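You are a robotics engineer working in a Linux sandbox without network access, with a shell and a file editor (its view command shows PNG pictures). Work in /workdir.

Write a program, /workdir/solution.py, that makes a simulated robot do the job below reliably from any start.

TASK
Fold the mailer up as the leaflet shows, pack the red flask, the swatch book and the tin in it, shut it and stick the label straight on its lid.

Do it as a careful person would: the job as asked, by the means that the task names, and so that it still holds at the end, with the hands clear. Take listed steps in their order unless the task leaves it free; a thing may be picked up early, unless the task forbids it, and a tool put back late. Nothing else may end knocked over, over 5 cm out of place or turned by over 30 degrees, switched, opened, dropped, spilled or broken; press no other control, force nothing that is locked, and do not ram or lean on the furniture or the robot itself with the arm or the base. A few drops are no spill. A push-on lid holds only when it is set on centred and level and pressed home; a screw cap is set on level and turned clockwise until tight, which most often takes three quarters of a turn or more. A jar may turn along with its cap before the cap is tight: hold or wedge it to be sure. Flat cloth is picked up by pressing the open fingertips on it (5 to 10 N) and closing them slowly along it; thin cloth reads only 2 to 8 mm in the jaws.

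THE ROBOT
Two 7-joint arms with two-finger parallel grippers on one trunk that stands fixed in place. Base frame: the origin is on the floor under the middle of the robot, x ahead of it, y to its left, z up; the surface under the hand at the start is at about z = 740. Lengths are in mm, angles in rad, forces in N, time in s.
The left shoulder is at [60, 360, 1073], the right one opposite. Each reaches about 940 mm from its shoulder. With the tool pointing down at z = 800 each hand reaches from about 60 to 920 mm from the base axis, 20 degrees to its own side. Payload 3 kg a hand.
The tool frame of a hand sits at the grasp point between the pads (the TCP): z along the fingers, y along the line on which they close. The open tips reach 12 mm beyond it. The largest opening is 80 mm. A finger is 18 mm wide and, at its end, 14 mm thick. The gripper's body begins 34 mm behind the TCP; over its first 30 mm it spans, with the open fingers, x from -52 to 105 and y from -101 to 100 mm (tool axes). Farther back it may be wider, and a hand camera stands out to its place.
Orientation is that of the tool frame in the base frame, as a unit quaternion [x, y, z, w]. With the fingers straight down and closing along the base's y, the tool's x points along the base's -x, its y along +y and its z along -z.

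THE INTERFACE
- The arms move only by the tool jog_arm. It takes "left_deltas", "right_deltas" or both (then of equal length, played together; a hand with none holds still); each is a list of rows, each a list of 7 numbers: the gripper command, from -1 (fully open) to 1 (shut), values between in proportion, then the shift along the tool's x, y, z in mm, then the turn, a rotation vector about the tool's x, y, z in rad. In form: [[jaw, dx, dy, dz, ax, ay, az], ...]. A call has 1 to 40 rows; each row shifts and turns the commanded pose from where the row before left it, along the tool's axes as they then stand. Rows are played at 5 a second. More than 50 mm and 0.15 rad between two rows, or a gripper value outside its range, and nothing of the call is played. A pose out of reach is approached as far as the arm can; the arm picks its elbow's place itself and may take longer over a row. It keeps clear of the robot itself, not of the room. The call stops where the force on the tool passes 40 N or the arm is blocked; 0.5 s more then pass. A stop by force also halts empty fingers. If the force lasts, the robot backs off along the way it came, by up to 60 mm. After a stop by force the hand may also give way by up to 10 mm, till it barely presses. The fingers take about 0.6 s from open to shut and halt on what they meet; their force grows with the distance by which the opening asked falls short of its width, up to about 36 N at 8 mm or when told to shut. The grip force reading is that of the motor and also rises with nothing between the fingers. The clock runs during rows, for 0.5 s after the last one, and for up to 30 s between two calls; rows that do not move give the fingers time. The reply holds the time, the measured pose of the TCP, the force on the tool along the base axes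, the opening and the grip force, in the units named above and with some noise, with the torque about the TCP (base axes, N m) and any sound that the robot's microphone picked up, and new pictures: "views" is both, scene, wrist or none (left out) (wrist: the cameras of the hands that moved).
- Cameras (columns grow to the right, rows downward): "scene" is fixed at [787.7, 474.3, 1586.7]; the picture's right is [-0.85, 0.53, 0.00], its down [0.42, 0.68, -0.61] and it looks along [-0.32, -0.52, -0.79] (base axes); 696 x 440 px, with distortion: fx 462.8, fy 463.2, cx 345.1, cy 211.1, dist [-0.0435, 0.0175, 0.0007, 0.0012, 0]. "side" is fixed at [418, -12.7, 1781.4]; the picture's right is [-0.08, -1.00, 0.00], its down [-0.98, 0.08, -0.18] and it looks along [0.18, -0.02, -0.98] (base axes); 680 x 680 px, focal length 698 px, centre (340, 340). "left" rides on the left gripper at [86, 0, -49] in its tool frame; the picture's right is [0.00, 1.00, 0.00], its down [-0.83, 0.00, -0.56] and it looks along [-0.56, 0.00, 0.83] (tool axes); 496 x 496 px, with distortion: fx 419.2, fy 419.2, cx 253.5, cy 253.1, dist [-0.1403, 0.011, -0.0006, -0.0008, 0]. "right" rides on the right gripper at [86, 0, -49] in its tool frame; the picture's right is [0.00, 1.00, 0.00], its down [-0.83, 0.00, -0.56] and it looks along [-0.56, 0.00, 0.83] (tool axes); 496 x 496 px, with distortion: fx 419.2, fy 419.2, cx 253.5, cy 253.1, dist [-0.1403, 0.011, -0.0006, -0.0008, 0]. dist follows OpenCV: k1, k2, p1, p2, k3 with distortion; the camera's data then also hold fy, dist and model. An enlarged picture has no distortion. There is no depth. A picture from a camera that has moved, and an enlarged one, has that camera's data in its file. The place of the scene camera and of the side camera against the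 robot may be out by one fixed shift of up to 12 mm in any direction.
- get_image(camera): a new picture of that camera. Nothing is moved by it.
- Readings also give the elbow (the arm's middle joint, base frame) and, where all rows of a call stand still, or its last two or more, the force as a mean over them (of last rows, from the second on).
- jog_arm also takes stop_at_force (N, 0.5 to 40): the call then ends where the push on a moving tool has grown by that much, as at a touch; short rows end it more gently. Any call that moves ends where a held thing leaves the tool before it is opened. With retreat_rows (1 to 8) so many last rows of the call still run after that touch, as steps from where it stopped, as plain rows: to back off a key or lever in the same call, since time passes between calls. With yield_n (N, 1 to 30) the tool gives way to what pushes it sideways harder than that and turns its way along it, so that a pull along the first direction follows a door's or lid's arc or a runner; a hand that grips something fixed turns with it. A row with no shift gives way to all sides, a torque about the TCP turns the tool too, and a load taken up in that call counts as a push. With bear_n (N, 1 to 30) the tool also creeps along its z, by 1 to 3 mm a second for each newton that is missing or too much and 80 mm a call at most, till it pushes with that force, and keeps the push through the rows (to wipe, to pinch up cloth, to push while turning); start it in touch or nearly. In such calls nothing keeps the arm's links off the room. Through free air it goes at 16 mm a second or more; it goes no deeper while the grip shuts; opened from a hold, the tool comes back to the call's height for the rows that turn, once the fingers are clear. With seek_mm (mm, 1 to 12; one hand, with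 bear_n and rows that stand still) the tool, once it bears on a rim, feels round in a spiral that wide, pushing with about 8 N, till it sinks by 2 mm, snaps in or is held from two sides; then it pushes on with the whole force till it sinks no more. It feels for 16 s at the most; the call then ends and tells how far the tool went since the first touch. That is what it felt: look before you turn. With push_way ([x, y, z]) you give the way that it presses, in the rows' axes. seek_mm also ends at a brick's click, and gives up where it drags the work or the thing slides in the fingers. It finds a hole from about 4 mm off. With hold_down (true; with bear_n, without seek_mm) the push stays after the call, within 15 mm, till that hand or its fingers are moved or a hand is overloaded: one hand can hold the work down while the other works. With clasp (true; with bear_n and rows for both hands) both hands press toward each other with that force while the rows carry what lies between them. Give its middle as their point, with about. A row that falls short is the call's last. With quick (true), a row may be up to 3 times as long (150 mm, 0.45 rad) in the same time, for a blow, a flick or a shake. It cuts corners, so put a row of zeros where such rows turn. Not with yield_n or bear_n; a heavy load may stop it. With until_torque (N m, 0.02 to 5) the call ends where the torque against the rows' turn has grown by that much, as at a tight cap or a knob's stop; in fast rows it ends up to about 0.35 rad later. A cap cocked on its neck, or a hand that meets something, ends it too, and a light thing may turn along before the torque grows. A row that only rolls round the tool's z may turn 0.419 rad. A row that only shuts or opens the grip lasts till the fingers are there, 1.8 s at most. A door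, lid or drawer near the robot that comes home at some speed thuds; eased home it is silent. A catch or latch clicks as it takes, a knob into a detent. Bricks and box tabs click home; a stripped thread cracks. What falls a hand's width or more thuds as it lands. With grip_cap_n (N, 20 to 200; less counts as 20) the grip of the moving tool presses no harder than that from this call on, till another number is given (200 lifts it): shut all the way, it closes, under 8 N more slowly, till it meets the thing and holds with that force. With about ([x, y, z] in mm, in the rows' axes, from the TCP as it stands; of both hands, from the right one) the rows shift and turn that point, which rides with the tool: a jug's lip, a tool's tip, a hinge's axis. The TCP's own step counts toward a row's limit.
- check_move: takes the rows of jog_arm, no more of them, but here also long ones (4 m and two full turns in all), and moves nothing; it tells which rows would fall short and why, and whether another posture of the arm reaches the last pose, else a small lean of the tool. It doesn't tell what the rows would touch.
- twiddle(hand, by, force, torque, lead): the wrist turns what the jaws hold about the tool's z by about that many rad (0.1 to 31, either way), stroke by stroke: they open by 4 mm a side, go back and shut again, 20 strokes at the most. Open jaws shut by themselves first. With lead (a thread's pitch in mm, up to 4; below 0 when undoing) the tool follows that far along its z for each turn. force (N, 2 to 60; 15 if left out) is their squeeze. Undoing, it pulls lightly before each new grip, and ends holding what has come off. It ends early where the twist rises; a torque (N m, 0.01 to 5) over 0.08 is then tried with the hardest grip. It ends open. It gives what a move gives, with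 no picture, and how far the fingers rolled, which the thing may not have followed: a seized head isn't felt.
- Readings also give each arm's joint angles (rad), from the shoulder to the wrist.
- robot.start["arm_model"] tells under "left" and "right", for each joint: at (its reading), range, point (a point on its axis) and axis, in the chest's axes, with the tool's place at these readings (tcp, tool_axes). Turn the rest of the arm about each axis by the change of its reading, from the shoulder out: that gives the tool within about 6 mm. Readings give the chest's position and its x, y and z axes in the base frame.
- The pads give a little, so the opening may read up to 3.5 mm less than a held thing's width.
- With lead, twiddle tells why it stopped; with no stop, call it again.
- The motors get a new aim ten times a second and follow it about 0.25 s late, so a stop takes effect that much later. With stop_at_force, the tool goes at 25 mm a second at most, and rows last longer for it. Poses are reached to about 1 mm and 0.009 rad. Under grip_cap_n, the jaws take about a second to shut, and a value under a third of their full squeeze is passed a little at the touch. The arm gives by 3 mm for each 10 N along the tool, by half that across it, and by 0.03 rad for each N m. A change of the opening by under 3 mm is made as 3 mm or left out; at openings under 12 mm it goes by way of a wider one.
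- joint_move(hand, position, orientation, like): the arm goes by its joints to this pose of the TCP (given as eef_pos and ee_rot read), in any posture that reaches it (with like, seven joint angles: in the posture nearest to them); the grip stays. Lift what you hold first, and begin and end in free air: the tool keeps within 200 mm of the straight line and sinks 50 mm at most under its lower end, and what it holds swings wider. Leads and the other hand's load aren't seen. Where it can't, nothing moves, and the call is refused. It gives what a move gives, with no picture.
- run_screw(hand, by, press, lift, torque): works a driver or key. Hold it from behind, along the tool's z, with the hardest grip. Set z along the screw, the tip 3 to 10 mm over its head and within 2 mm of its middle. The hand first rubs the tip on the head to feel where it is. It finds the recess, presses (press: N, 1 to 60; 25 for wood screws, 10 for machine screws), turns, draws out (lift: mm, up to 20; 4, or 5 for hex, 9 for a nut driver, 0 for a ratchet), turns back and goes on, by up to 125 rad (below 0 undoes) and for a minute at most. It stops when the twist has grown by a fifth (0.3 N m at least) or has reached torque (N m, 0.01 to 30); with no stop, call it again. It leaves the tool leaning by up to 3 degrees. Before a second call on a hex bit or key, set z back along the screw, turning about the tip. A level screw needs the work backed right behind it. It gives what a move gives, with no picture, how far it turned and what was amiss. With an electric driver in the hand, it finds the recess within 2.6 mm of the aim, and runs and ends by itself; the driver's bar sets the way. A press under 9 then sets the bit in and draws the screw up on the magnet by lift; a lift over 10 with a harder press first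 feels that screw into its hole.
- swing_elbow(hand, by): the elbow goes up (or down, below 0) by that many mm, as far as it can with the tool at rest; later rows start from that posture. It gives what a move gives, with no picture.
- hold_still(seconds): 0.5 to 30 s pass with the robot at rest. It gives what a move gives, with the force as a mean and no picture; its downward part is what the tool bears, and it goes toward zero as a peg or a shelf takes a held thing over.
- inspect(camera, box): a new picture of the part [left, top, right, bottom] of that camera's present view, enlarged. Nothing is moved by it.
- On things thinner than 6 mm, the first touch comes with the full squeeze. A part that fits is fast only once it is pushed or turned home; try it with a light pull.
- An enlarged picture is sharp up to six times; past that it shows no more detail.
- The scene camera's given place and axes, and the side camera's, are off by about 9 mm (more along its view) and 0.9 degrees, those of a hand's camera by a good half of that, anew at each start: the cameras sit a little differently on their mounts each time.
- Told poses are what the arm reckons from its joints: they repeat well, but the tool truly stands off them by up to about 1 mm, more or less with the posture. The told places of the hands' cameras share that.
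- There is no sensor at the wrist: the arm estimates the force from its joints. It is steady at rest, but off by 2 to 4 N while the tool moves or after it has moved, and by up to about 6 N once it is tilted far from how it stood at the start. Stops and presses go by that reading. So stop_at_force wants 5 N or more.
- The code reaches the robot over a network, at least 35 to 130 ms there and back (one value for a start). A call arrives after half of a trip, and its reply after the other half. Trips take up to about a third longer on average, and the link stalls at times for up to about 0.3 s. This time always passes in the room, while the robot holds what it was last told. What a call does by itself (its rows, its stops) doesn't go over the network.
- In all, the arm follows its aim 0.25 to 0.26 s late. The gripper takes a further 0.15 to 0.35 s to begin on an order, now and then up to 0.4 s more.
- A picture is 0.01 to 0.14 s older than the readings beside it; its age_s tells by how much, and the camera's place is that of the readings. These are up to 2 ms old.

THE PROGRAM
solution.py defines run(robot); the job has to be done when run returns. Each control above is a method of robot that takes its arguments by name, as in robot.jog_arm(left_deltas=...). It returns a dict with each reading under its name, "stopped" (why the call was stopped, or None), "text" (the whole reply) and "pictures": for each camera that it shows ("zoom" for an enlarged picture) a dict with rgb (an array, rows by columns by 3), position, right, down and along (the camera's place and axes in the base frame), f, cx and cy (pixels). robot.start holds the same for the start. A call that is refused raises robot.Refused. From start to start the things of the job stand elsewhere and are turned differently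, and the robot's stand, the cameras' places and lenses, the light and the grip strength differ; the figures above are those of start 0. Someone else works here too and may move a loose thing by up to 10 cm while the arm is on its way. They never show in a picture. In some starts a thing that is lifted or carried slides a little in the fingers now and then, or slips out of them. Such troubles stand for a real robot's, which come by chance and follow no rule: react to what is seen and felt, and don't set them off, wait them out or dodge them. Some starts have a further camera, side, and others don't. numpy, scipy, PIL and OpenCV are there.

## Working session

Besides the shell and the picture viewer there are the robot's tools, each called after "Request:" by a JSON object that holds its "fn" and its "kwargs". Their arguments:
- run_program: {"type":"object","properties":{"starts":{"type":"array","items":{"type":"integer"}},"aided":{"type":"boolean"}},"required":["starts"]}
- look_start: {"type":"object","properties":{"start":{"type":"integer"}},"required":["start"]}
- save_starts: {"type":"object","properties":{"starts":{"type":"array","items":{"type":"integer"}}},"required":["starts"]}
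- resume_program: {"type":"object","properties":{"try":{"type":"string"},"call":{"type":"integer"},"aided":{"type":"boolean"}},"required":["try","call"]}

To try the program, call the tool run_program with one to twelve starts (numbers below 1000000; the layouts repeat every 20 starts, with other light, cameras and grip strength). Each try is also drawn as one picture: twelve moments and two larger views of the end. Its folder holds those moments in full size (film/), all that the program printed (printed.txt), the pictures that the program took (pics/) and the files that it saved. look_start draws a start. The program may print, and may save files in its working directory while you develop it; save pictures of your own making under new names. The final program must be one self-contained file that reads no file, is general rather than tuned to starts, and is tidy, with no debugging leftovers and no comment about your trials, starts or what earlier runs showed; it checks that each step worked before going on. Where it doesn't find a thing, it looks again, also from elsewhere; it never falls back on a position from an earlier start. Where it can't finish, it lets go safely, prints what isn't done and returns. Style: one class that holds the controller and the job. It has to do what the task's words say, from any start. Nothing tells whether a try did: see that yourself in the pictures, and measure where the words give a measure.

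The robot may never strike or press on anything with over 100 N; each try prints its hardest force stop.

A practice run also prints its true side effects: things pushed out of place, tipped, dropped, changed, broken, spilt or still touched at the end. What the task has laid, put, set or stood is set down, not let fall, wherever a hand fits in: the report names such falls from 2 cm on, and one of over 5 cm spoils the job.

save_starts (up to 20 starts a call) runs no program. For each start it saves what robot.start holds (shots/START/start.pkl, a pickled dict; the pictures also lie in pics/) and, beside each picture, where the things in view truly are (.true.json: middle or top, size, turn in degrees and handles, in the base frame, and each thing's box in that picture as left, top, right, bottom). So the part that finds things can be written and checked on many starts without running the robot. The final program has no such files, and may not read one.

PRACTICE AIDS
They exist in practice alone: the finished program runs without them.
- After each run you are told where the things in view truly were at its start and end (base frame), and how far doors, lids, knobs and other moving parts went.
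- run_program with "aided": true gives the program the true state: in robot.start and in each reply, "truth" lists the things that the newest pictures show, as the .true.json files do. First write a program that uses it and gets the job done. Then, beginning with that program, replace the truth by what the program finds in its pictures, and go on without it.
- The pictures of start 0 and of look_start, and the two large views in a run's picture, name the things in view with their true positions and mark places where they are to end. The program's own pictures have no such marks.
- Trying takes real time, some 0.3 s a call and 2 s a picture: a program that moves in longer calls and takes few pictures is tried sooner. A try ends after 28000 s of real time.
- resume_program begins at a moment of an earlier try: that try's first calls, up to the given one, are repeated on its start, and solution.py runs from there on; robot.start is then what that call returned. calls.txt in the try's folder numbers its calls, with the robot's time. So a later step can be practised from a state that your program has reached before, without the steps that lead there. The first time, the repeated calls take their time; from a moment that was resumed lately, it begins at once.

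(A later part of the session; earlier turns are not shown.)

```bash
cd /workdir; cat src/40_zones.py src/45_poses.py src/50_motion.py
```

```text
# The map of the table.
CELL, MAP_HALF, MAP_FRAME = 5, (500, 750), on_table(550, 0, 0)
MAP = np.dstack(np.meshgrid(np.arange(50, 1051, CELL), np.arange(-750, 751, CELL), TABLE, indexing="ij"))

# Zones that the mailer or the hands take up: X from and to, Y from and to, and the lowest height.
BLANK = [(-143, 143, -112, 112, 0), (-211, 211, -58, 58, 0), (-128, 128, 112, 215, 0), (-78, 78, 215, 270, 0)]
FRONT_ZONE = BLANK + [(-45, 45, -232, -112, 0)]
BACK_ZONE = [(-22, 22, 270, 425, 0), (-110, 110, 130, 400, 30), (-105, 105, -175, -20, 30)]
CARRY_ZONE = [(-80, 80, -160, 45, 55), (-170, 170, -75, -40, 55)]
EAR_ZONE = [(140, 245, 30, 95, 0), (80, 300, -175, 90, 30)]
SIDE_ZONE = EAR_ZONE + [(200, 255, -20, 20, 0), (95, 345, -125, 50, 30), (95, 300, 50, 125, 30)]
CLOSING_ZONE = [(-460, -95, -110, 110, 40), (-460, 460, -45, 195, 85)]


def footprint(name):
    """The rectangle that a thing stands on, and its height; the label's is that of its feeder."""
    if name == "label":
        return -62, 62, -38, 106, 80
    return -ITEMS[name][0], ITEMS[name][0], -ITEMS[name][1], ITEMS[name][1], 20


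def discs(zone, side=1):
    """Discs (x, y, height, radius) that cover a zone, mirrored to that side."""
    def middles(low, high):
        count = int((high - low) / 25) + 1
        return low + (np.arange(count) + 0.5) * (high - low) / count

    return np.array([(side * x, y, z, 13) for x0, x1, y0, y1, z in zone
                     for x in middles(x0, x1) for y in middles(y0, y1)])


def shifted(spots, places):
    """The discs as they lie for each of many places (x, y, yaw)."""
    x, y, yaw = np.reshape(places, (-1, 3)).T[..., None]
    u, v, height, radius = spots.T
    return np.stack(np.broadcast_arrays(x + cos(yaw) * u - sin(yaw) * v, y + sin(yaw) * u + cos(yaw) * v,
                                        height, radius), axis=-1).astype(np.float32)


def grid(*axes):
    return np.stack(np.meshgrid(*axes), axis=-1).reshape(-1, len(axes)).astype(float)


def hand_discs(tool, opening):
    """Discs that cover the fingers, body and camera of a hand."""
    parts = [(0, sign * (opening / 2 + 8), z, 10) for sign in (-1, 1) for z in (2, -16)]
    parts += [(0, y, -58, 24) for y in np.linspace(-80, 80, 7)] + [(90, 0, -66, 20), (-40, 0, -64, 18)]
    parts += [(0, 0, z, 52) for z in (-130, -190, -250)]
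    points, radii = apply(tool, np.array(parts)[:, :3]), np.array(parts)[:, 3]
    return np.column_stack([points[:, :2], points[:, 2] - TABLE - radii, radii])


# ---------------------------------------------------------------------- poses in the mailer's frame

LID_CHAIN = ((56.5, 1.5), (55, 109.5, 48))             # back wall, lid and tuck, seen along X
SIDE_CHAIN = ((93.2, 1.5), (55, 7, 53))                # outer wall, its top and lining, seen along Y
OPEN_LID = pose((0, 57.3, 56.5), turn("x", -13))       # the lid at rest on the finished walls


def on_chain(chain, angles, distance):
    """The point that far along a chain of panels, and the normal of the outer face there."""
    point, slope = vec(*chain[0]), 0
    for length, angle in zip(chain[1], angles):
        slope += angle
        point = point + min(length, distance) * vec(cos(slope), sin(slope))
        distance -= length
        if distance <= 1e-6:
            break
    return point, vec(sin(slope), -cos(slope))


def toward(side):
    """The yaw of the mailer's X on that side."""
    return 90 - 90 * side


def touching(point, rotation, part):
    """The pose that brings a part of the tool to a point."""
    return pose(np.asarray(point, float) - rotation @ np.asarray(part, float), rotation)


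def floor_press(x, y, z, yaw, lean):
    return pose((x, y, z), upright(yaw, -lean))


def wall_grip(side, y, z, x=55):
    """Astride the front wall, leaning out to that side."""
    return pose((side * x, y, z), turn("x", 2.5) @ upright(toward(side), -18))


def inner_finger(side, point, opening, forward=0, outward=0):
    """The camera to the front, and the tip of the finger that is nearer the middle at a point."""
    rotation = turn("y", side * outward) @ upright(-90, -forward)
    return touching(vec(side, 1, 1) * point, rotation, (0, side * (opening / 2 + 7), TIP)), opening


def ear_push(side, end, wall, angle, gap=0, radius=None):
    """A fingertip on the outside of the ear at the front (end -1) or back (end 1) wall."""
    radius = radius or np.interp(angle, (40, 70), (42, 37))
    forward, outward = (30, np.interp(angle, (10, 70), (12, 0))) if end > 0 else (0, 0)
    off = 1.5 + gap + 9 * abs(cos(angle)) + 12 * sin(angle) + forward / 3 * max(0, cos(angle))
    point = (vec(90.5, end * (56.5 + 42 * cos(wall)), 29) + radius * vec(cos(angle), -end * sin(angle), 0)
             + off * vec(sin(angle), end * cos(angle), 0))
    return inner_finger(side, point, 80, forward, outward)


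def flap_edge(side, wall, squeeze, outward):
    """The shut fingers' side against the free edge of a straight side flap."""
    point, normal = on_chain(SIDE_CHAIN, (wall, 0, 0), 115)
    x, z = (point + 1.5 * normal + (10 - squeeze) * vec(cos(outward), -sin(outward))
            - 18 * vec(sin(outward), cos(outward)))
    return inner_finger(side, (x, 0, z), 0, 0, outward)


def flap_face(side, wall, top, lining, along, opening):
    """The inner fingertip on the outer face of the lining."""
    point, normal = on_chain(SIDE_CHAIN, (wall, top, lining), 62 + along)
    x, z = point + 1.5 * normal + 7 * vec(cos(22), -sin(22))
    return inner_finger(side, (x, 0, z), opening, 0, 22)


def flap_pinch(side, x, z, opening, outward):
    """The jaws over the rolled side, with the outer pad's tip at x and z."""
    x, z = vec(x, z) - (opening + 7) * vec(cos(outward), -sin(outward))
    return inner_finger(side, (x, 0, z), opening, 0, outward)


def level(side, point, tilt, part=(-9, 0, TIP)):
    """The hand coming from that side, tilted from the vertical, with its camera up."""
    return touching(point, upright(toward(-side), tilt), part)


def tuck_grip(side, bend=0, above=0, x=5):
    return OPEN_LID @ pose((0, 0, 109.5), turn("x", bend)) @ pose((side * x, 0, 25 + above), upright(toward(side), -8))


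def wing_push(side, angle, opening=40, gap=0, radius=36, tilt=75, height=68):
    """The front fingertip on the outside of a wing of the open lid."""
    x, y = (vec(82.5, 0) + radius * vec(cos(angle), -sin(angle))
            + (1.5 + gap + 7 * abs(cos(angle))) * vec(sin(angle), cos(angle)))
    return OPEN_LID @ level(side, (side * x, y + 7 + opening / 2, height), tilt, (9, 0, TIP)), opening


def tuck_push(angle, gap=0):
    """The front fingertip on the outside of the tuck."""
    point, normal = on_chain(LID_CHAIN, (90, -13, angle), 201.5)
    y, z = point + (1.5 + gap + 7 * abs(normal[0])) * normal
    return pose((-5, y + 37, z + TIP), upright(0)), 60


def lid_push(lid, along, opening, gap=0):
    """The rear fingertip on the outside of the lid."""
    point, normal = on_chain(LID_CHAIN, (90, lid), 55 + along)
    y, z = point + 1.5 * normal
    return pose((0, y + gap - opening / 2, z + TIP), upright(0)), opening


def lid_straddle(lid, tuck, opening):
    """The rear fingertip on the lid and the front one on the tuck."""
    crease, normal = on_chain(LID_CHAIN, (90, lid, tuck), 164.501)
    tips = [lid_push(lid, along, opening) for along in np.arange(20, 105, 0.25)]
    return min(tips, key=lambda t: abs((t[0][1:3, 3] - (opening / 2, TIP) - crease) @ normal - 1.5))


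def label_grip(side, slant, y, z, pitch, opening):
    """Coming from one side, with the label's free end at y and z on the lower pad.

    The frame is the label's, at its free end; the pads slope by pitch.
    """
    rotation = turn("x", -pitch) @ turn("z", side * slant) @ np.array([[-side, 0, 0], [0, 0, 1], [0, side, 0]])
    normal, down = vec(0, sin(pitch), cos(pitch)), vec(0, cos(pitch), -sin(pitch))
    point = vec(0, y, z) + normal * opening / 2 + down * (15 - TIP * cos(slant) - 9 * sin(slant))
    return pose(point, rotation), opening

class MailerJob:
    """The controller of both arms and the job itself."""

    tries = 4                                            # how often a step is tried

    def __init__(self, robot):
        self.robot = robot
        self.state = dict(robot.start)
        self.aim = {h: self.measured(h) for h in HANDS}
        self.jaws = {h: self.state[h + "_opening"] for h in HANDS}
        self.arms = {h: self.build_arm(h) for h in HANDS}
        self.mount = {h: np.zeros(6) for h in HANDS}     # how each camera sits off its told place
        self.place = np.zeros(3)                         # x, y and yaw of the mailer
        self.angles = dict.fromkeys(CREASES, 0.0)
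        self.tint = {}                                   # the table's colour in each camera
        self.things = {}                                 # x, y and yaw of what lies on the table
        self.last_hand, self.clicked, self.troubled = "left", False, False
        self.edge, self.room = None, None                # the table's front edge and its free room

    # ------------------------------------------------------------------ the arms

    def measured(self, hand):
        return pose(self.state[hand + "_eef_pos"],
                    Rotation.from_quat(self.state[hand + "_ee_rot"]).as_matrix())

    def joints(self, hand):
        return np.array(self.state[hand + "_joint angles"], float)

    def build_arm(self, hand):
        """Joint axes of an arm, and balls (link, middle, radius) that fill its links."""
        model, chest = self.robot.start["arm_model"][hand], vec(*self.state["chest position"])
        points, axes = np.array(model["point"]) + chest, np.array(model["axis"], float)
        axes /= np.linalg.norm(axes, axis=1)[:, None]
        tool = pose(np.array(model["tcp"]) + chest, spin(rotvec(np.array(model["tool_axes"]).T)))
        inward, forward, up = SIDE[hand] * axes[5], SIDE[hand] * axes[4], -tool[:3, 2]
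        wrist, flange = points[4], points[6]
        rods = [(2, points[0], points[2], 62),
                (3, points[3] - 45 * axes[3], points[3] + 45 * axes[3], 60),
                (4, wrist - 384 * forward, wrist - 230 * forward, 56),
                (4, wrist - 220 * forward + 30 * inward, wrist + 80 * inward, 50),
                (5, wrist, flange + 107 * up, 50), (5, flange + 112 * up, flange + 20 * up, 46)]
        rods += [(6, apply(tool, a), apply(tool, b), radius) for a, b, radius in HAND_RODS]
        balls = np.array([(link, *middle, radius) for link, a, b, radius in rods for middle in
                          np.linspace(a, b, int(np.linalg.norm(b - a) / 20) + 2)])
        return {"rest": np.array(model["at"]), "range": np.array(model["range"]),
                "points": points, "axes": axes, "tool": tool, "balls": balls}

    def links(self, hand, joints):
        """How far each link is moved from where the arm's model has it."""
        arm, frame, frames = self.arms[hand], np.eye(4), []
        for point, axis, angle in zip(arm["points"], arm["axes"], joints - arm["rest"]):
            rotation = spin(axis * angle)
            frame = frame @ pose(point - rotation @ point, rotation)
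            frames.append(frame)
        return np.array(frames)

    def balls(self, hand, joints):
        balls = self.arms[hand]["balls"]
        frames = self.links(hand, joints)[balls[:, 0].astype(int)]
        return np.einsum("nij,nj->ni", frames[:, :3, :3], balls[:, 1:4]) + frames[:, :3, 3], balls[:, 4]

    def arm_gap(self, joints):
        (a, ra), (b, rb) = (self.balls(h, joints[h]) for h in HANDS)
        return (np.linalg.norm(a[:, None] - b, axis=2) - ra[:, None] - rb).min()

    def follow(self, hand, path, joints):
        """The joint angles after a path of nearby poses, or None where it is out of reach."""
        arm = self.arms[hand]
        low, high = arm["range"].T
        for goal in path:
            for _ in range(12):
                frames = self.links(hand, joints)
                tool = frames[-1] @ arm["tool"]
                error = np.r_[(goal[:3, 3] - tool[:3, 3]) / 300, rotvec(goal[:3, :3] @ tool[:3, :3].T)]
                if np.abs(error).max() < 0.01:
                    break
                axes = np.einsum("nij,nj->ni", frames[:, :3, :3], arm["axes"])
                points = np.einsum("nij,nj->ni", frames[:, :3, :3], arm["points"]) + frames[:, :3, 3]
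                jacobian = np.vstack([np.cross(axes, tool[:3, 3] - points).T / 300, axes.T])
                homeward, free = 0.03 * np.r_[(arm["rest"] - joints)[:6], 0], np.ones(7)
                for _ in range(2):
                    usable = jacobian * free
                    inverse = usable.T @ np.linalg.inv(usable @ usable.T + 1e-4 * np.eye(6))
                    step = free * (homeward + inverse @ (error - usable @ homeward))
                    free = free * (joints + step > low) * (joints + step < high)
                joints = np.clip(joints + step * min(1, 0.3 / (np.abs(step).max() + 1e-9)), low, high)
            else:
                return None
        return joints

    # ------------------------------------------------------------------ moving

    def call(self, control, **arguments):
        reply = getattr(self.robot, control)(**arguments)
        self.state.update(reply)
        self.clicked |= any("heard" in line and "click" in line for line in reply.get("text", "").splitlines())
        return reply

    def rows(self, paths, mm, rad):
        """Cuts paths into rows.  A path lists poses or (pose, opening); paths run together."""
        rows = {h: [] for h in paths}
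        now = {h: (self.aim[h], self.jaws[h]) for h in paths}
        for index in range(max(map(len, paths.values()))):
            legs = {}
            for hand, path in paths.items():
                goal = path[min(index, len(path) - 1)]
                goal, opening = goal if isinstance(goal, tuple) else (goal, now[hand][1])
                start, before = now[hand]
                legs[hand] = (start[:3, :3], goal[:3, 3] - start[:3, 3],
                              rotvec(start[:3, :3].T @ goal[:3, :3]), before, opening)
                now[hand] = (goal, opening)
            count = int(max(max(np.linalg.norm(leg[1]) / mm, np.linalg.norm(leg[2]) / rad)
                            for leg in legs.values()) - 1e-6) + 1
            for hand, (rotation, shift, swing, before, opening) in legs.items():
                for k in range(count):
                    grip = 1 - (before + (opening - before) * (k + 1) / count) / 40
                    along = (rotation @ spin(swing * k / count)).T @ shift / count
                    rows[hand].append([float(v) for v in (np.clip(grip, -1, 1), *along, *swing / count)])
        return rows, now

    def move_both(self, paths, mm=40, rad=0.14, wait=0, loaded=False):
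        """Plays paths, mm and rad a row at the most; raises RuntimeError where they are cut short.

        Unless the hand is loaded, it goes on where card that was between the fingers slides out.
        """
        rows, ends = self.rows(paths, mm, rad)
        for hand in rows:
            rows[hand] += [[rows[hand][-1][0]] + [0.0] * 6] * wait
        for first in range(0, max(map(len, rows.values())), 40):
            reply = self.call("jog_arm", **{h + "_deltas": rows[h][first:first + 40] for h in rows})
            if reply["stopped"] or "out of reach" in reply["text"]:
                break
        trouble, self.last_hand = reply["stopped"], hand
        for hand, (goal, opening) in ends.items():
            self.aim[hand], self.jaws[hand] = goal, opening
            if self.distance(hand, goal) > 20:
                trouble = trouble or "a pose was out of reach"
        if not trouble:
            return
        for hand in HANDS if reply["stopped"] else rows:
            self.aim[hand] = self.measured(hand)
        if loaded or "left the tool" not in trouble:
            raise RuntimeError(trouble)
        done = int(np.argmin([sum(self.distance(h, path[min(k, len(path) - 1)]) for h, path in paths.items())
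                              for k in range(max(map(len, paths.values())))]))
        for hand, path in paths.items():
            goal = path[min(done, len(path) - 1)]
            self.jaws[hand] = goal[1] if isinstance(goal, tuple) else self.jaws[hand]
        self.move_both({h: path[min(done, len(path) - 1):] for h, path in paths.items()}, mm, rad, wait)

    def distance(self, hand, goal):
        goal = goal[0] if isinstance(goal, tuple) else goal
        return np.linalg.norm(self.measured(hand)[:3, 3] - goal[:3, 3])

    def move(self, hand, path=None, opening=None, frame=np.eye(4), **options):
        """Moves one hand along a path or to a pose; the jaws go to opening as it sets off."""
        path = [self.aim[hand]] if path is None else path if isinstance(path, list) else [path]
        if opening is not None:
            self.jaws[hand] = opening
        self.move_both({hand: [(frame @ p[0], p[1]) if isinstance(p, tuple) else frame @ p for p in path]},
                       **options)

    def work(self, hand, path, opening=None, **options):
        """Like move, with the poses in the mailer's frame."""
        self.move(hand, path, opening, on_table(*self.place), **options)

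    def grip(self, hand, opening):
        """Opens or shuts the jaws; returns how far apart they end."""
        self.move(hand, opening=opening, wait=4)
        return self.state[hand + "_opening"]

    def dwell(self, seconds):
        """Keeps a crease bent, so that it springs back less."""
        self.call("hold_still", seconds=seconds)

    def route(self, hand, start, goal):
        """A way up, across and down that turns the wrist the way its last joint allows."""
        def tilt_and_yaw(frame):
            fingers = frame[:3, 2]
            axis = np.cross((0, 0, -1), fingers)
            tilt = axis / (np.linalg.norm(axis) + 1e-9) * np.arccos(np.clip(-fingers[2], -1, 1))
            stop = heading(frame[:3, 3] - self.arms[hand]["points"][0]) + 45 * SIDE[hand]
            return np.r_[frame[:2, 3], max(frame[2, 3], TRAVEL_HEIGHT), tilt,
                         stop + (heading(spin(-tilt) @ frame[:3, 0]) - stop) % 360]

        def straight(a, b):
            count = int(np.linalg.norm(b[:3, 3] - a[:3, 3]) / 90) + 1
            return [between(a, b, (k + 1) / count) for k in range(count)]

        a, b = tilt_and_yaw(start), tilt_and_yaw(goal)
        count = int(np.linalg.norm((b - a) / vec(120, 120, 120, 0.4, 0.4, 0.4, 24))) + 1
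        across = [pose(k[:3], spin(k[3:6]) @ upright(k[6])) for k in np.linspace(a, b, count + 1)]
        return straight(start, across[0]) + across[1:] + straight(across[-1], goal)

    def travel(self, hand, goal, opening=None, loaded=False):
        self.move(hand, self.route(hand, self.aim[hand], goal), opening, mm=48, rad=0.145, loaded=loaded)

    def park(self, *hands):
        for hand in hands:
            if self.distance(hand, self.parked(hand)) > 20:
                self.travel(hand, self.parked(hand))

    @staticmethod
    def parked(hand):
        return pose((480, -500 * SIDE[hand], TABLE + 290), upright(180))

    def rehearse(self, *legs):
        """The least gap between the arms as each hand in turn travels to a path and follows it."""
        joints, tools, gap = {h: self.joints(h) for h in HANDS}, dict(self.aim), np.inf
        for hand, path in legs:
            for goal in self.route(hand, tools[hand], path[0]) + path[1:]:
                joints[hand], tools[hand] = self.follow(hand, [goal], joints[hand]), goal
                if joints[hand] is None:
                    return -np.inf
                gap = min(gap, self.arm_gap(joints))
        return gap

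    def in_reach(self, hand, path):
        """Whether the robot itself expects the hand to travel to a path and follow it."""
        rows, _ = self.rows({hand: self.route(hand, self.aim[hand], path[0]) + path[1:]}, 2000, 1.5)
        return "fall short" not in self.robot.check_move(**{hand + "_deltas": rows[hand][:40]})["text"]

    def withdraw(self):
        """Lets go and brings both hands clear, the one that moved last first."""
        for hand in (self.last_hand, OTHER[self.last_hand]):
            for _ in range(3):
                try:
                    if self.measured(hand)[2, 3] < TRAVEL_HEIGHT - 20:
                        if self.state[hand + "_opening"] > 1.5:
                            self.grip(hand, min(80, self.state[hand + "_opening"] + 14))
                        self.move(hand, self.aim[hand] @ pose((0, 0, -30)), mm=10)
                    self.park(hand)
                    break
                except RuntimeError:
                    continue
```

```bash
cd /workdir; cat src/35_things.py | cut -c1-200; cat src/60_see.py src/65_things.py
```

```text
def warmth(rgb):
    red, _, blue = cv2.split(rgb)
    return np.clip((red - blue) / (red + blue + 0.1) / 0.3 - 0.9, 0, 1)


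def blueness(rgb):
    red, _, blue = cv2.split(rgb)
    return np.clip((blue - red - 0.05) / 0.2, 0, 1)


def whiteness(rgb):
    return np.log(np.clip(rgb[..., 1], 0.65, None))


LIKE = 0.65                            # the least likeness at which a thing counts as found
ITEMS = {"red flask": (22, 46), "swatch book": (16, 44), "tin": (24, 24)}    # half width and length
GRASP_HEIGHT = {"red flask": 18, "swatch book": 17, "tin": 19}
PLACE_IN_BOX = {"red flask": (-31, 26.5), "swatch book": (37, 26.5), "tin": (3, 34)}    # X and height of the tool

# How a thing looks from above: its colour, the height of its outline, and patches of that colour
# (half width, from and to along its length, level), the first of them being its surroundings.
LOOKS = {
    "red flask": (warmth, 13, [(31, -55, 55, 0), (22, -46, 27, 1), (8, 27, 46, 1), (10, -36, 20, 0.6)]),
    "swatch book": (whiteness, 16, [(25, -53, 53, 0), (16, -44, 44, 1), (5, -37, 37, 0.2)]),
    "tin": (blueness, 17, [(33, -33, 33, 0), (24, -24, 24, 1), (12, -12, 12, 0.4)]),
    "label": (whiteness, 75, [(42, -50, 54, 0), (42, -7, 54, -0.6), (28, -38, 38, 1), (21, -32, -5, 0.2), (21, -5, 30, 0.5)]),
}


def best_match(name, image, yaws, step):
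    """Likeness, offset from the image's middle and yaw of the best match of a thing's look."""
    count, best = int(68 / step), (-1, None, None)
    u, v = np.mgrid[-count:count + 1, -count:count + 1].astype(np.float32) * step
    for yaw in yaws:
        x, y = cos(yaw) * u + sin(yaw) * v, cos(yaw) * v - sin(yaw) * u
        x, y = (np.hypot(x, y), 0 * y) if name == "tin" else (np.abs(x), y)
        pattern, mask = np.zeros_like(u), np.zeros_like(u)
        for half, start, end, level in LOOKS[name][2]:
            share = np.clip(np.minimum(half - x, np.minimum(y - start, end - y)) / step + 0.5, 0, 1)
            pattern, mask = pattern + share * (level - pattern), np.maximum(mask, share)
        mask /= mask.sum()
        pattern -= (pattern * mask).sum()
        spread = cv2.filter2D(image ** 2, -1, mask) - cv2.filter2D(image, -1, mask) ** 2
        likeness = cv2.filter2D(image, -1, pattern * mask) / np.sqrt((spread + 0.005) * (pattern ** 2 * mask).sum())
        likeness = likeness[count:-count, count:-count]
        at = np.unravel_index(likeness.argmax(), likeness.shape)
        if likeness[at] > best[0]:
            best = (likeness[at], (np.array(at) - (np.array(likeness.shape) - 1) / 2) * step, yaw)
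    return best

    # ------------------------------------------------------------------ seeing the mailer

    def snap(self, hand):
        """A picture from a hand, undistorted and balanced so that the table is grey."""
        shot = self.call("get_image", camera=hand)["pictures"][hand]
        focal = shot["f"]
        lens = np.array([[focal, 0, shot["cx"]], [0, shot.get("fy", focal), shot["cy"]], [0, 0, 1]])
        plain = np.array([[focal, 0, CANVAS / 2], [0, focal, CANVAS / 2], [0, 0, 1]])
        maps = cv2.initUndistortRectifyMap(lens, np.array(shot.get("dist", np.zeros(5)), float), None,
                                           plain, (CANVAS, CANVAS), cv2.CV_32FC1)
        raw = shot["rgb"].astype(np.float32)
        if hand not in self.tint:
            light = raw[raw[..., 1] >= np.median(raw[..., 1])] + 1
            self.tint[hand] = np.median(light / light[:, 1:2], axis=0)
        raw /= self.tint[hand] * np.percentile(raw[..., 1], 80)
        rgb = cv2.remap(raw, *maps, cv2.INTER_LINEAR, borderMode=cv2.BORDER_REPLICATE)
        red, green, blue = cv2.split(rgb)
        axes = np.column_stack([shot[k] for k in ("right", "down", "along")])
        view = {"hand": hand, "rgb": rgb, "focal": focal, "told": pose(shot["position"], spin(rotvec(axes))),
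                "card": (red - blue) / (red + blue + 0.1) / CARD_HUE}
        hidden = 1 - cv2.remap(np.ones(raw.shape[:2], np.uint8), *maps, cv2.INTER_NEAREST)
        self.hide_robot(view, hidden)
        view["hidden"] = cv2.dilate(hidden, np.ones((7, 7), np.uint8))
        view["card"][cv2.blur(red - 1.9 * green, (3, 3)) > 0.05] = 0
        return view

    def camera(self, view, mount=None):
        mount = self.mount[view["hand"]] if mount is None else mount
        return view["told"] @ pose(mount[:3], spin(np.radians(mount[3:]))), view["focal"]

    def hide_robot(self, view, mask):
        """Marks the parts of a picture that show the fingers or the other arm."""
        camera, other = self.camera(view), OTHER[view["hand"]]
        for hand in HANDS:
            gap = self.state[hand + "_opening"] / 2
            for sign in (-1, 1):
                finger = [(x, sign * (gap + y), z) for x in (-12, 12)
                          for y, z in ((-2, 14), (17, 14), (-2, -40), (30, -40))]
                corners = apply(self.measured(hand), finger)
                if np.all((corners - camera[0][:3, 3]) @ camera[0][:3, 2] > 15):
                    fill_hull(mask, project(camera, corners))
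        middles, radii = self.balls(other, self.joints(other))
        depths = (middles - camera[0][:3, 3]) @ camera[0][:3, 2]
        for pixel, depth, radius in zip(project(camera, middles), depths, radii):
            if depth > radius:
                cv2.circle(mask, tuple(int(v) for v in pixel), int(1.15 * camera[1] * radius / depth), 1, -1)

    def overlap(self, views, place, angles):
        """How well the mailer, so placed and folded, covers what is card and nothing else."""
        total = 0.0
        for view in views:
            if "votes" not in view:
                votes = (np.clip(view["card"], 0.25, 0.75) - 0.5) * 4 * (1 - view["hidden"])
                view["votes"] = cv2.resize(votes, None, fx=0.5, fy=0.5, interpolation=cv2.INTER_AREA)
            total += float((view["votes"] * silhouette(self.camera(view), place, angles, 0.5)).sum())
        return total

    def match_edges(self, view, camera, place, angles, reach):
        """Points on the mailer's outline, their normals, and how far out along them the card ends."""
        pixels = project(camera, placed(EDGES, place, angles))
        way = project(camera, placed(EDGES, place, angles, 1)) - pixels
        normals = way[:, ::-1] * (1, -1) / (np.linalg.norm(way, axis=1, keepdims=True) + 1e-9)
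        probes = pixels[:, None] + normals[:, None] * vec(-3.5, -2, -0.7, 0.7, 2, 3.5)[:, None]
        inside = pick_pixels(silhouette(camera, place, angles, 3), 3 * probes + 1, how=cv2.INTER_NEAREST)
        flip = (inside == (0, 0, 0, 1, 1, 1)).all(axis=1)
        normals[flip] *= -1
        usable = flip | (inside == (1, 1, 1, 0, 0, 0)).all(axis=1)
        usable &= (np.linalg.norm(way, axis=1) > 0.3) & (pick_pixels(view["hidden"], probes, 1).max(axis=1) == 0)
        index = np.flatnonzero(usable)
        if not len(index):
            return index, normals[index], pixels[index], np.zeros(0)
        steps = np.arange(-reach - 2, reach + 2.1, 0.5)
        lines = pixels[index, None] + normals[index, None] * steps[:, None]
        card = pick_pixels(view["card"], lines) - 0.5
        ends = (card[:, 4:-5] > 0) & (card[:, 5:-4] <= 0) & (card[:, :-9] > 0.15) & (card[:, 9:] < -0.1)
        ends &= pick_pixels(view["hidden"], lines, 1)[:, 9:] == 0
        found = steps[4:-5] + 0.5 * card[:, 4:-5] / np.maximum(card[:, 4:-5] - card[:, 5:-4], 1e-6)
        found = np.where(ends, found, 999)
        return index, normals[index], pixels[index], found[np.arange(len(index)), np.abs(found).argmin(axis=1)]

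    def fit(self, views, slack, reaches=(12, 8, 5, 3, 3), calibrate=False):
        """Fits the mailer's outline to the pictures; returns the share of it that was found.

        slack tells how far each crease may be off.  To calibrate fits the cameras' mounts too.
        """
        def unpack(x):
            return x[:3], dict(zip(CREASES, x[3:-12])), dict(zip(HANDS, x[-12:].reshape(2, 6)))

        def residuals(x):
            place, angles, mounts = unpack(x)
            return np.concatenate([
                ((project(self.camera(v, mounts[v["hand"]]), placed(EDGES[index], place, angles))
                  - pixels) * normals).sum(axis=1) - found
                for v, (index, normals, pixels, found) in zip(views, matches)])

        prior = np.r_[self.place, list(self.angles.values()), self.mount["left"], self.mount["right"]]
        spread = np.r_[20, 20, 8, [slack.get(c, 0) for c in CREASES], calibrate * np.tile([4, 4, 4, .4, .4, .4], 2)]
        free, x = np.flatnonzero(spread), prior.copy()
        for reach in reaches:
            place, angles, mounts = unpack(x)
            matches = [self.match_edges(v, self.camera(v, mounts[v["hand"]]), place, angles, reach) for v in views]
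            error = residuals(x)
            slopes = np.column_stack([(residuals(x + 0.05 * np.eye(len(x))[k]) - error) / 0.05 for k in free])
            step = np.zeros(len(free))
            for _ in range(5):
                weights = (np.abs(error) < 99) / (1 + ((error + slopes @ step) / (0.25 * reach)) ** 2) / 3
                step = -np.linalg.solve((slopes.T * weights) @ slopes + np.diag(spread[free] ** -2.0),
                                        (slopes.T * weights) @ error + (x - prior)[free] / spread[free] ** 2)
            x[free] += step
        self.place, self.angles, self.mount = unpack(x)
        return np.sum(np.abs(error + slopes @ step) < 1.5) / max(len(error), 60)

    def find_blank(self, views):
        """Searches the whole table for the flat blank; returns how much of it was seen."""
        step, middle, half = 6, on_table(500, 0, 0), (600, 780)
        votes = sum(seen_from_above((np.clip(v["card"], 0.25, 0.75) - 0.5) * 4 * (1 - v["hidden"]),
                                    self.camera(v), middle, *half, step) for v in views).clip(-1, 1)
        best = (-1, None)
        for yaw in range(0, 360, 6):
            shape = np.zeros((101, 101), np.uint8)
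            corners = placed(CORNERS, (0, 0, yaw), dict.fromkeys(CREASES, 0))[:, 1::-1] / step + 50
            for panel in range(len(PANELS)):
                fill_hull(shape, corners[CORNERS[:, 0] == panel])
            pattern = 1.5 * shape - 0.5 * cv2.dilate(shape, np.ones((7, 7), np.uint8))
            scores = cv2.matchTemplate(votes.astype(np.float32), pattern.astype(np.float32), cv2.TM_CCORR)
            _, score, _, (column, row) = cv2.minMaxLoc(scores / np.abs(pattern).sum())
            if score > best[0]:
                best = (score, vec(500 - half[0] + (row + 50) * step, (column + 50) * step - half[1], wrap(yaw)))
        self.place = best[1]
        return best[0]

    def search(self, views, scan):
        """The place, and the angles of the creases to scan, with which the mailer covers the card best."""
        place, angles = self.place.copy(), dict(self.angles)
        best = self.overlap(views, place, angles)
        for size in (32, 16, 8, 4, 2):
            moves = [(sign * size * move, {}) for move in np.diag([1, 1, 0.4]) for sign in (-1, 1)]
            moves += [(0, {crease: angle}) for crease, choices in scan.items() for angle in choices]
            for _ in range(6):
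                before = best
                for shift, change in moves:
                    score = self.overlap(views, place + shift, {**angles, **change})
                    if score > best + 6:
                        best, place, angles = score, place + shift, {**angles, **change}
                if best == before:
                    break
        return place, angles

    def outlooks(self, hand, target, slant, distance, turns):
        """Yields a picture from each of these directions that the hand can take up."""
        for offset in turns:
            goal = viewpoint(target, 180 + SIDE[hand] * offset, slant, distance)
            if self.rehearse((hand, [goal])) > 25 and self.in_reach(hand, [goal]):
                self.travel(hand, goal)
                yield self.snap(hand)

    def look(self, *hands, scan=None):
        """Finds anew where the mailer lies and how it is folded; scan lists angles to try for creases."""
        scan, views = scan or {}, []
        points = placed(CORNERS, self.place, self.angles)
        target = (points.min(axis=0) + points.max(axis=0)) / 2 * (1, 1, 0.7) + (0, 0, 0.3 * TABLE)
        sources = itertools.cycle([self.outlooks(h, target, 30, 440, (65, 125, 95, 30)) for h in hands])
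        for _ in range(4 * len(hands)):
            views += itertools.islice(next(sources), 1)
            if len(views) < 2:
                continue
            before = self.place, self.angles
            self.place, self.angles = self.search(views[-2:], scan)
            slack = {c: 12 if c in scan else 1.5 + 0.03 * abs(a) for c, a in self.angles.items()}
            if self.fit(views[-2:], slack, (8, 5, 3, 3)) > 0.5:
                return
            self.place, self.angles = before
        raise RuntimeError("the mailer isn't seen as expected")

    def approach(self, hand, goal, opening=None):
        """Travels to a pose in the mailer's frame and makes sure that the mailer is still there."""
        goal, opening = goal if isinstance(goal, tuple) else (goal, opening)
        self.travel(hand, on_table(*self.place) @ goal, opening)
        views = [self.snap(hand)]
        place, _ = self.search(views, {})
        gain = self.overlap(views, place, self.angles) - self.overlap(views, self.place, self.angles)
        if gain > 2000 and np.linalg.norm((place - self.place) * (1, 1, 2)) > 14:
            raise RuntimeError("the mailer was moved")

    # ------------------------------------------------------------------ seeing the other things

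    def spot(self, name, view, around, half, lift=0):
        """Looks for a thing within half of a point; returns its likeness and its x, y and yaw."""
        colour, height, _ = LOOKS[name]
        image = colour(view["rgb"])
        plain = float(np.median(image))
        image[view["hidden"] > 0] = plain
        place, yaws = vec(*around[:2], 0), np.arange(0, 180 if name == "swatch book" else 360, 8)
        for reach, step in ((half, 3), ((5, 5), 0.5)):
            patch = seen_from_above(cv2.GaussianBlur(image, (0, 0), step / 3), self.camera(view),
                                    raised(on_table(*place[:2], 0), height + lift),
                                    *(np.add(reach, 68) // step * step), step, plain)
            likeness, offset, yaw = best_match(name, patch, [0] if name == "tin" else yaws, step)
            place, yaws = vec(*(place[:2] + offset), yaw), yaw + np.arange(-5, 5.1, 0.5)
        return likeness, place

    def find_things(self, views, names):
        """Searches the whole table for these things; returns the names of those it didn't find."""
        missed = []
        for name in names:
            likeness, place = max((self.spot(name, v, (520, -200 * SIDE[v["hand"]]), (360, 450)) for v in views),
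                                  key=lambda match: match[0])
            if likeness > LIKE:
                self.things[name] = place
            else:
                missed.append(name)
        return missed

    def map_table(self, views):
        """Finds the table's front edge, and the room around all that is neither table nor of the job."""
        free = self.cells(self.place, BLANK, 14)
        for view in views:
            red, green, blue = cv2.split(cv2.GaussianBlur(view["rgb"], (0, 0), 1.5))
            slope = np.hypot(*np.gradient(np.log(green + 0.1)))
            plain = (slope < 0.016) & (np.abs(red - blue) < 0.15 * green) & (green > 0.4) & (view["hidden"] == 0)
            labels, _ = ndimage.label(ndimage.binary_opening(plain, iterations=2))
            sizes = np.bincount(labels.ravel()) * (np.arange(labels.max() + 1) > 0)
            table = ndimage.binary_dilation((sizes > 0.2 * sizes.max())[labels], iterations=3)
            free |= seen_from_above(table.astype(np.uint8), self.camera(view), MAP_FRAME, *MAP_HALF, CELL) > 0
        self.edge = MAP[np.argmax(free.mean(axis=1) > 0.45), 0, 0]
        for name, place in self.things.items():
            free |= self.cells(place, [footprint(name)], 50 if name == "label" else 25)
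        free |= (MAP[..., 0] < self.edge + 15)
        labels, _ = ndimage.label(~free)
        free |= (np.bincount(labels.ravel()) < 40)[labels]
        self.room = ndimage.distance_transform_edt(free) * CELL

    @staticmethod
    def cells(place, zone, margin):
        """The cells of the map that lie in a zone of rectangles, or within margin of it."""
        x, y, _ = np.moveaxis(apply(np.linalg.inv(on_table(*place)), MAP), 2, 0)
        return np.any([(x > x0 - margin) & (x < x1 + margin) & (y > y0 - margin) & (y < y1 + margin)
                       for x0, x1, y0, y1, _ in zone], axis=0)

    def overview(self, shift=0):
        """A picture from each hand, from high over its half of the table."""
        for hand in (self.last_hand, OTHER[self.last_hand]):
            self.travel(hand, viewpoint((490 + shift, -260 * SIDE[hand], TABLE), 180, 15, 620))
        return [self.snap(hand) for hand in HANDS]

    def locate(self, names, views=None):
        """Finds these things on the table, from elsewhere too where it has to."""
        for shift in (0, 150, 70):
            names = self.find_things(views or self.overview(shift), names)
            views = None
            if not names:
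                return
        raise RuntimeError("not found: " + ", ".join(names))

    def survey(self):
        """Finds the blank, uses it to calibrate the hands' cameras, and maps the table."""
        views = self.overview()
        if self.find_blank(views) < 0.6 and self.find_blank(views := self.overview(120)) < 0.6:
            raise RuntimeError("the mailer isn't found")
        middle, close = apply(on_table(*self.place), (0, 70, 0)), []
        self.park("right")
        for hand in HANDS:
            close += itertools.islice(self.outlooks(hand, middle, 15, 440, (100, -35, 60, 0)), 2)
            self.park(hand)
        self.mount = {hand: np.zeros(6) for hand in HANDS}
        self.fit(views + close, {}, (16, 12, 8, 5, 3, 3), calibrate=True)
        if min(self.fit([view], {}, (3,)) for view in close) < 0.5 or self.fit(close, {}, (3, 3)) < 0.65:
            raise RuntimeError("the pictures of the mailer don't agree")
        self.locate(LOOKS, views)
        self.map_table(views + close)
```

```bash
cd /workdir; cat src/70_plan.py src/75_items.py src/90_job.py
```

```text
    # ------------------------------------------------------------------ planning

    def card_discs(self, every=5):
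        """Discs along the edges of the mailer as it is folded now, in its own frame."""
        points = placed(EDGES[EDGES[:, 3] == 0][::every], (0, 0, 0), self.angles) - (0, 0, TABLE)
        return np.column_stack([points, np.full(len(points), 4)])

    def overlaps(self, spots):
        """For each set of discs: how deep they reach into each thing and into all that is fixed."""
        x, y, height, radius = np.moveaxis(spots, -1, 0)
        rows, columns = (np.clip(np.rint((v - MAP[0, 0, k]) / CELL), 0, MAP.shape[k] - 1).astype(int)
                         for k, v in enumerate((x, y)))
        depths = {"fixed": np.where(height < 280, radius - self.room[rows, columns], -99).max(axis=-1)}
        for name, (px, py, yaw) in self.things.items():
            x0, x1, y0, y1, top = footprint(name)
            u, v = cos(yaw) * (x - px) + sin(yaw) * (y - py), cos(yaw) * (y - py) - sin(yaw) * (x - px)
            apart = np.hypot(u - u.clip(x0, x1), v - v.clip(y0, y1))
            apart = np.hypot(u, v) - x1 if name == "tin" else apart
            depths[name] = np.where(height < top, radius - apart, -99).max(axis=-1)
        return depths

    def crowding(self, spots, item_cost=120):
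        """What it costs to take up each set of discs: little for items, which can be put aside."""
        return sum(item_cost * (depth > -4) if name in ITEMS else 3 * (depth + 12).clip(0) ** 2
                   for name, depth in self.overlaps(spots).items())

    def overhang(self, places, points, margin):
        """What it costs that these points of the mailer come near the table's front edge."""
        x = shifted(np.array([(*point, 0, 0) for point in points]), places)[..., 0].min(axis=1)
        return 3 * (self.edge + margin - x).clip(0) ** 2

    def best_place(self, zone, yaws, ideal):
        """Cost and place where the mailer lies on the table with room for work in a zone."""
        places = grid(np.arange(380, 641, 12), np.arange(-160, 261, 12), yaws)
        costs = (self.crowding(shifted(np.vstack([zone, self.card_discs(8)]), places))
                 + self.overhang(places, grid((-93, 93), (-57, 57)), 25)
                 + 0.005 * (((places - ideal) * (1, 0.7, 4)) ** 2).sum(axis=1)
                 + 0.2 * np.linalg.norm((places - self.place)[:, :2], axis=1))
        return costs.min(), places[costs.argmin()]

    def place_for_back(self):
        """The hand that raises the back wall, and where the mailer has to lie for that."""
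        options = []
        for hand in HANDS:
            ideal = vec(490, 100 * SIDE[hand], -90 - 70 * SIDE[hand])
            cost, place = self.best_place(discs(BACK_ZONE), ideal[2] + np.arange(-30, 31, 10), ideal)
            options.append((cost + abs(wrap(place[2] - self.place[2])), hand, place))
        return min(options, key=lambda option: option[0])[1:]

    def place_for(self, zone):
        """Where the mailer has to lie, with its lid away from the robot, for work in a zone."""
        return self.best_place(zone, [-90], (520, 30, -90))[1]

    def way_to(self, goal):
        """Places along which the mailer gets to the goal, by way of one bend at the most."""
        goal = np.r_[goal[:2], self.place[2] + wrap(goal[2] - self.place[2])]
        spots = np.vstack([self.card_discs(8), discs(CARRY_ZONE)[::2]])
        bends = np.array([self.place + part * (goal - self.place) for part in (0.5, 0.15, 0.85)])
        bends = (bends[:, None] + grid((0, -60, 60), (0, -60, 60, 120), (0, -30, 30))).reshape(-1, 3)
        ways = np.array([ramp([self.place, bend, goal], (10, 10)) for bend in bends])
        costs = self.crowding(shifted(spots, ways), 0) + self.overhang(ways, [(0, 0)], 50)
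        lengths = np.linalg.norm(np.diff(ways, axis=1) * (1, 1, 3), axis=2).sum(axis=1)
        swept = self.crowding(shifted(spots, ways).reshape(len(ways), -1, 4))
        return ways[(costs.reshape(len(ways), -1).mean(axis=1) + swept + 0.3 * lengths).argmin()]

    def make_room(self, spots):
        """Puts aside the items that lie under these discs."""
        spots = spots.reshape(-1, 4)
        for _ in range(5):
            blocking = [name for name, depth in self.overlaps(spots).items() if name in ITEMS and depth > -3]
            if not blocking:
                return
            self.attempt(self.put_aside, max(blocking, key=lambda name: self.things[name][1]), spots)
        raise RuntimeError("there is no room on the table")

    # ------------------------------------------------------------------ handling the items

    def grasps(self, name, place):
        """Costs and poses of the ways for the left hand to take an item that lies at a place."""
        options = []
        for angle in range(0, 360, 30 if name == "tin" else 180):
            ahead = 0 if name == "tin" else 12
            tool = (on_table(*place[:2], place[2] + 90 + angle)
                    @ pose((ahead, 0, GRASP_HEIGHT[name]), upright(0)))
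            spots = hand_discs(tool, 2 * ITEMS[name][0] + 14)
            depths = self.overlaps(spots)
            cost = sum((0.5 if other in ITEMS else 3) * max(depth + 6, 0) ** 2
                       for other, depth in depths.items() if other != name)
            dead = heading(tool[:3, 3] - self.arms["left"]["points"][0]) + 45 * SIDE["left"]
            cost += 20 * max(0, 30 - abs(wrap(heading(tool[:3, 0]) - dead))) + 3 * self.card_clash(spots) ** 2
            options.append((cost + 15 * (name == "red flask" and angle > 0)
                            + 0.05 * abs(wrap(heading(tool[:3, 0]) - 160)), tool))
        return sorted(options, key=lambda option: option[0])

    def card_clash(self, spots):
        """How deep these discs reach into the panels of the mailer that stand up."""
        card = shifted(self.card_discs(1), self.place)[0]
        apart = np.linalg.norm(spots[:, None, :2] - card[:, :2], axis=2) - spots[:, 3:] - 4
        return max(0, -np.where(card[:, 2] > spots[:, 2:3].clip(6), apart, 0).min())

    def pick_up(self, name):
        """Takes an item just off the table; returns where it lies in the tool's frame."""
        width = 2 * ITEMS[name][0]
        self.park("right")
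        for _ in range(4):
            tool = self.grasps(name, self.things[name])[0][1]
            if self.distance("left", raised(tool, 85)) > 3:
                self.travel("left", raised(tool, 85), width + 14)
            likeness, place = self.spot(name, self.snap("left"), self.things[name], (30, 30))
            if likeness < LIKE:
                self.locate([name])
                self.park("right")
                continue
            moved, self.things[name] = np.linalg.norm((place - self.things[name])[:2]), place
            if moved < 8:
                break
        else:
            raise RuntimeError(f"the {name} isn't seen well")
        tool = min((t for _, t in self.grasps(name, place)), key=lambda t: -t[:3, 0] @ tool[:3, 0])
        self.move("left", raised(tool, 28), width + 14, mm=20)
        self.move("left", tool, mm=8, wait=1)
        if abs(self.grip("left", 0) - width) > 5:
            raise RuntimeError(f"the {name} isn't in the fingers")
        self.carry(name, [raised(tool, 26)], 8)
        return np.linalg.inv(tool) @ on_table(*place)

    def carry(self, name, path, mm):
        """Moves an item along a path and checks that it is still held."""
        self.move("left", path, mm=mm, wait=1, loaded=True)
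        if abs(self.state["left_opening"] - 2 * ITEMS[name][0]) > 5:
            raise RuntimeError(f"the {name} slipped")

    def low_route(self, goal):
        """A level way for the left hand from where it is to above or below a pose."""
        height = self.aim["left"][2, 3]
        return [raised(p, height - p[2, 3]) for p in self.route("left", self.aim["left"], goal)]

    def put_aside(self, name, spots):
        """Moves an item to a free place, away from these discs and from where the mailer will be."""
        others = {other: place for other, place in self.things.items() if other != name}
        tool = self.grasps(name, self.things[name])[0][1]
        held = np.linalg.inv(tool) @ on_table(*self.things[name])
        places = grid(np.arange(self.edge + 45, 800, 15), np.arange(60, 560, 15), (180, 150, 120, 90))
        own = np.vstack([hand_discs(pose((0, 0, TABLE + 19), upright(0)), 70),
                         discs([(-58, 34, -26, 26, 0)])])
        self.things, kept = others, self.things
        costs = self.crowding(shifted(own, places), 3000)
        self.things = kept
        for zone, weight in ((spots, 3), (self.future_discs(), 0.15)):
            tree = cKDTree(zone[zone[:, 2] < 20, :2])
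            apart = tree.query(shifted(own[own[:, 2] < 20], places)[..., :2])[0].min(axis=1)
            costs += weight * (42 - apart).clip(0) ** 2
        costs += 0.3 * np.linalg.norm(places[:, :2] - tool[:2, 3], axis=1) + 0.2 * (180 - places[:, 2])
        costs += 5 * (np.linalg.norm(places[:, :2] - (60, 360), axis=1) - 700).clip(0)
        costs += 5 * (330 - places[:, 0]).clip(0)
        x, y, yaw = places[costs.argmin()]
        held = self.pick_up(name)
        goal = pose((x, y, TABLE + GRASP_HEIGHT[name]), upright(yaw))
        self.carry(name, self.low_route(goal), 25)
        self.carry(name, [raised(goal, 6)], 8)
        self.move("left", goal, mm=2, wait=1)
        self.grip("left", 2 * ITEMS[name][0] + 14)
        self.move("left", raised(goal, 85), mm=20)
        lies = goal @ held
        self.things[name] = vec(*lies[:2, 3], heading(lies[:3, 0]))

    def future_discs(self):
        """Where the mailer and the hands are likely to need the table later on."""
        flaps = discs([(-211, 211, -62, 66, 0)])
        zones = [shifted(discs(BLANK), self.place)]
        if self.angles["back"] < 45:
            zones.append(shifted(discs(BLANK + BACK_ZONE), self.place_for_back()[1]))
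        for side in (-1, 1):
            zone = discs(SIDE_ZONE, side)
            zones.append(shifted(np.vstack([zone, flaps]), self.place_for(zone)))
        return np.hstack(zones)[0]

    def lies_in_box(self, name):
        """Looks into the box; returns the item's X, Y and yaw there, or None."""
        frame = on_table(*self.place)
        self.travel("left", frame @ viewpoint((0, 0, 20), -90, 8, 330))
        likeness, place = self.spot(name, self.snap("left"), self.place, (75, 75), CARD)
        inside = np.r_[apply(np.linalg.inv(frame), (*place[:2], 0))[:2], place[2] - self.place[2]]
        if likeness > LIKE - 0.1 and abs(inside[0]) < 72 and abs(inside[1]) < 35:
            return inside
        return None

    def pack(self, name):
        """Lays an item in its place in the box."""
        def over(x, z, y=-12):
            return frame @ pose((x, y, z), upright(-90))

        self.look(*HANDS)
        frame, (x, z), width = on_table(*self.place), PLACE_IN_BOX[name], 2 * ITEMS[name][0]
        self.pick_up(name)
        self.things.pop(name)
        try:
            start = np.linalg.inv(frame) @ self.aim["left"]
            beside = over(min(start[0, 3], -230), 45, start[1, 3])
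            self.carry(name, self.low_route(beside) + self.low_route(over(-230, 45, -50))[-1:], 25)
            self.carry(name, [over(-200, 100, -50), over(x, 100, -50), over(x, 100), over(x, 82)], 25)
            self.carry(name, [over(x, z)], 6)
        except RuntimeError:
            self.withdraw()
            self.locate([name])
            raise
        self.grip("left", width + 6)
        if name == "swatch book":
            self.move("left", [(over(x - (w - width - 6) / 2, z), w) for w in np.linspace(width + 6, 64, 8)], wait=3)
            self.move("left", over(x - 13, 50), mm=10)
            self.move("left", over(-1, 50, -8), 0, wait=3)
            self.move("left", over(-1, z, -8), mm=6)
            self.move("left", [(over(w / 8 - 1, z, -8), w) for w in np.linspace(0, 32, 8)], wait=3)
            x = 3
        self.move("left", [over(x, 50), over(x, 100), over(x, 110, -50)])
        if self.lies_in_box(name) is None:
            self.locate([name])
            raise RuntimeError(f"the {name} isn't in the box")

    # ------------------------------------------------------------------ the job

    def attempt(self, step, *arguments):
        """Runs a step; where it goes wrong, clears the hands and has it start over from what it sees."""
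        self.troubled = False
        for tries_left in reversed(range(self.tries)):
            try:
                return step(*arguments)
            except RuntimeError as trouble:
                self.report(trouble)
                self.withdraw()
                self.troubled = True
                if not tries_left:
                    raise

    @staticmethod
    def report(trouble):
        print("Trouble:", trouble)

    def fold_left_ears(self):
        self.fold_ears("left")
        self.hand_over("right")

    def fold_right_side(self):
        self.fold_side("right")
        self.hand_over("left")

    def fold_left_side(self):
        self.fold_side("left")
        self.park("left")
        goal, grip = self.place_for(discs(CLOSING_ZONE)), np.linalg.inv(on_table(*self.place)) @ self.aim["right"]
        way = self.way_to(goal)
        if max(depth for name, depth in self.overlaps(shifted(self.card_discs(3), way).reshape(-1, 4)).items()) < 0:
            self.move("right", [raised(on_table(*p) @ grip, 3) for p in [self.place, *way]], mm=15, rad=0.08, loaded=True)
            self.place = goal
            self.work("right", grip, mm=2, wait=1)
        self.let_go("right")

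    def hand_over(self, holder):
        self.let_go(holder)
        self.look(holder, OTHER[holder])

    def steps(self):
        return [("finding the things", self.survey), ("the front wall", self.fold_front),
                ("the back wall", self.fold_back), ("the left ears", self.fold_left_ears),
                ("the right side", self.fold_right_side), ("the left side", self.fold_left_side),
                ("the right wing", self.fold_right_wing), ("the left wing and the tuck", self.fold_left_wing_and_tuck),
                *((f"packing the {name}", lambda name=name: self.pack(name)) for name in ITEMS),
                ("shutting the lid", self.shut), ("the label", self.stick_label)]

    def run(self):
        steps = self.steps()
        for index, (_, step) in enumerate(steps):
            try:
                self.attempt(step)
            except (RuntimeError, self.robot.Refused):
                self.withdraw()
                print("Not done:", ", ".join(name for name, _ in steps[index:]))
                return
        print("The mailer is folded, packed, shut and labelled.")


def run(robot):
    MailerJob(robot).run()
```

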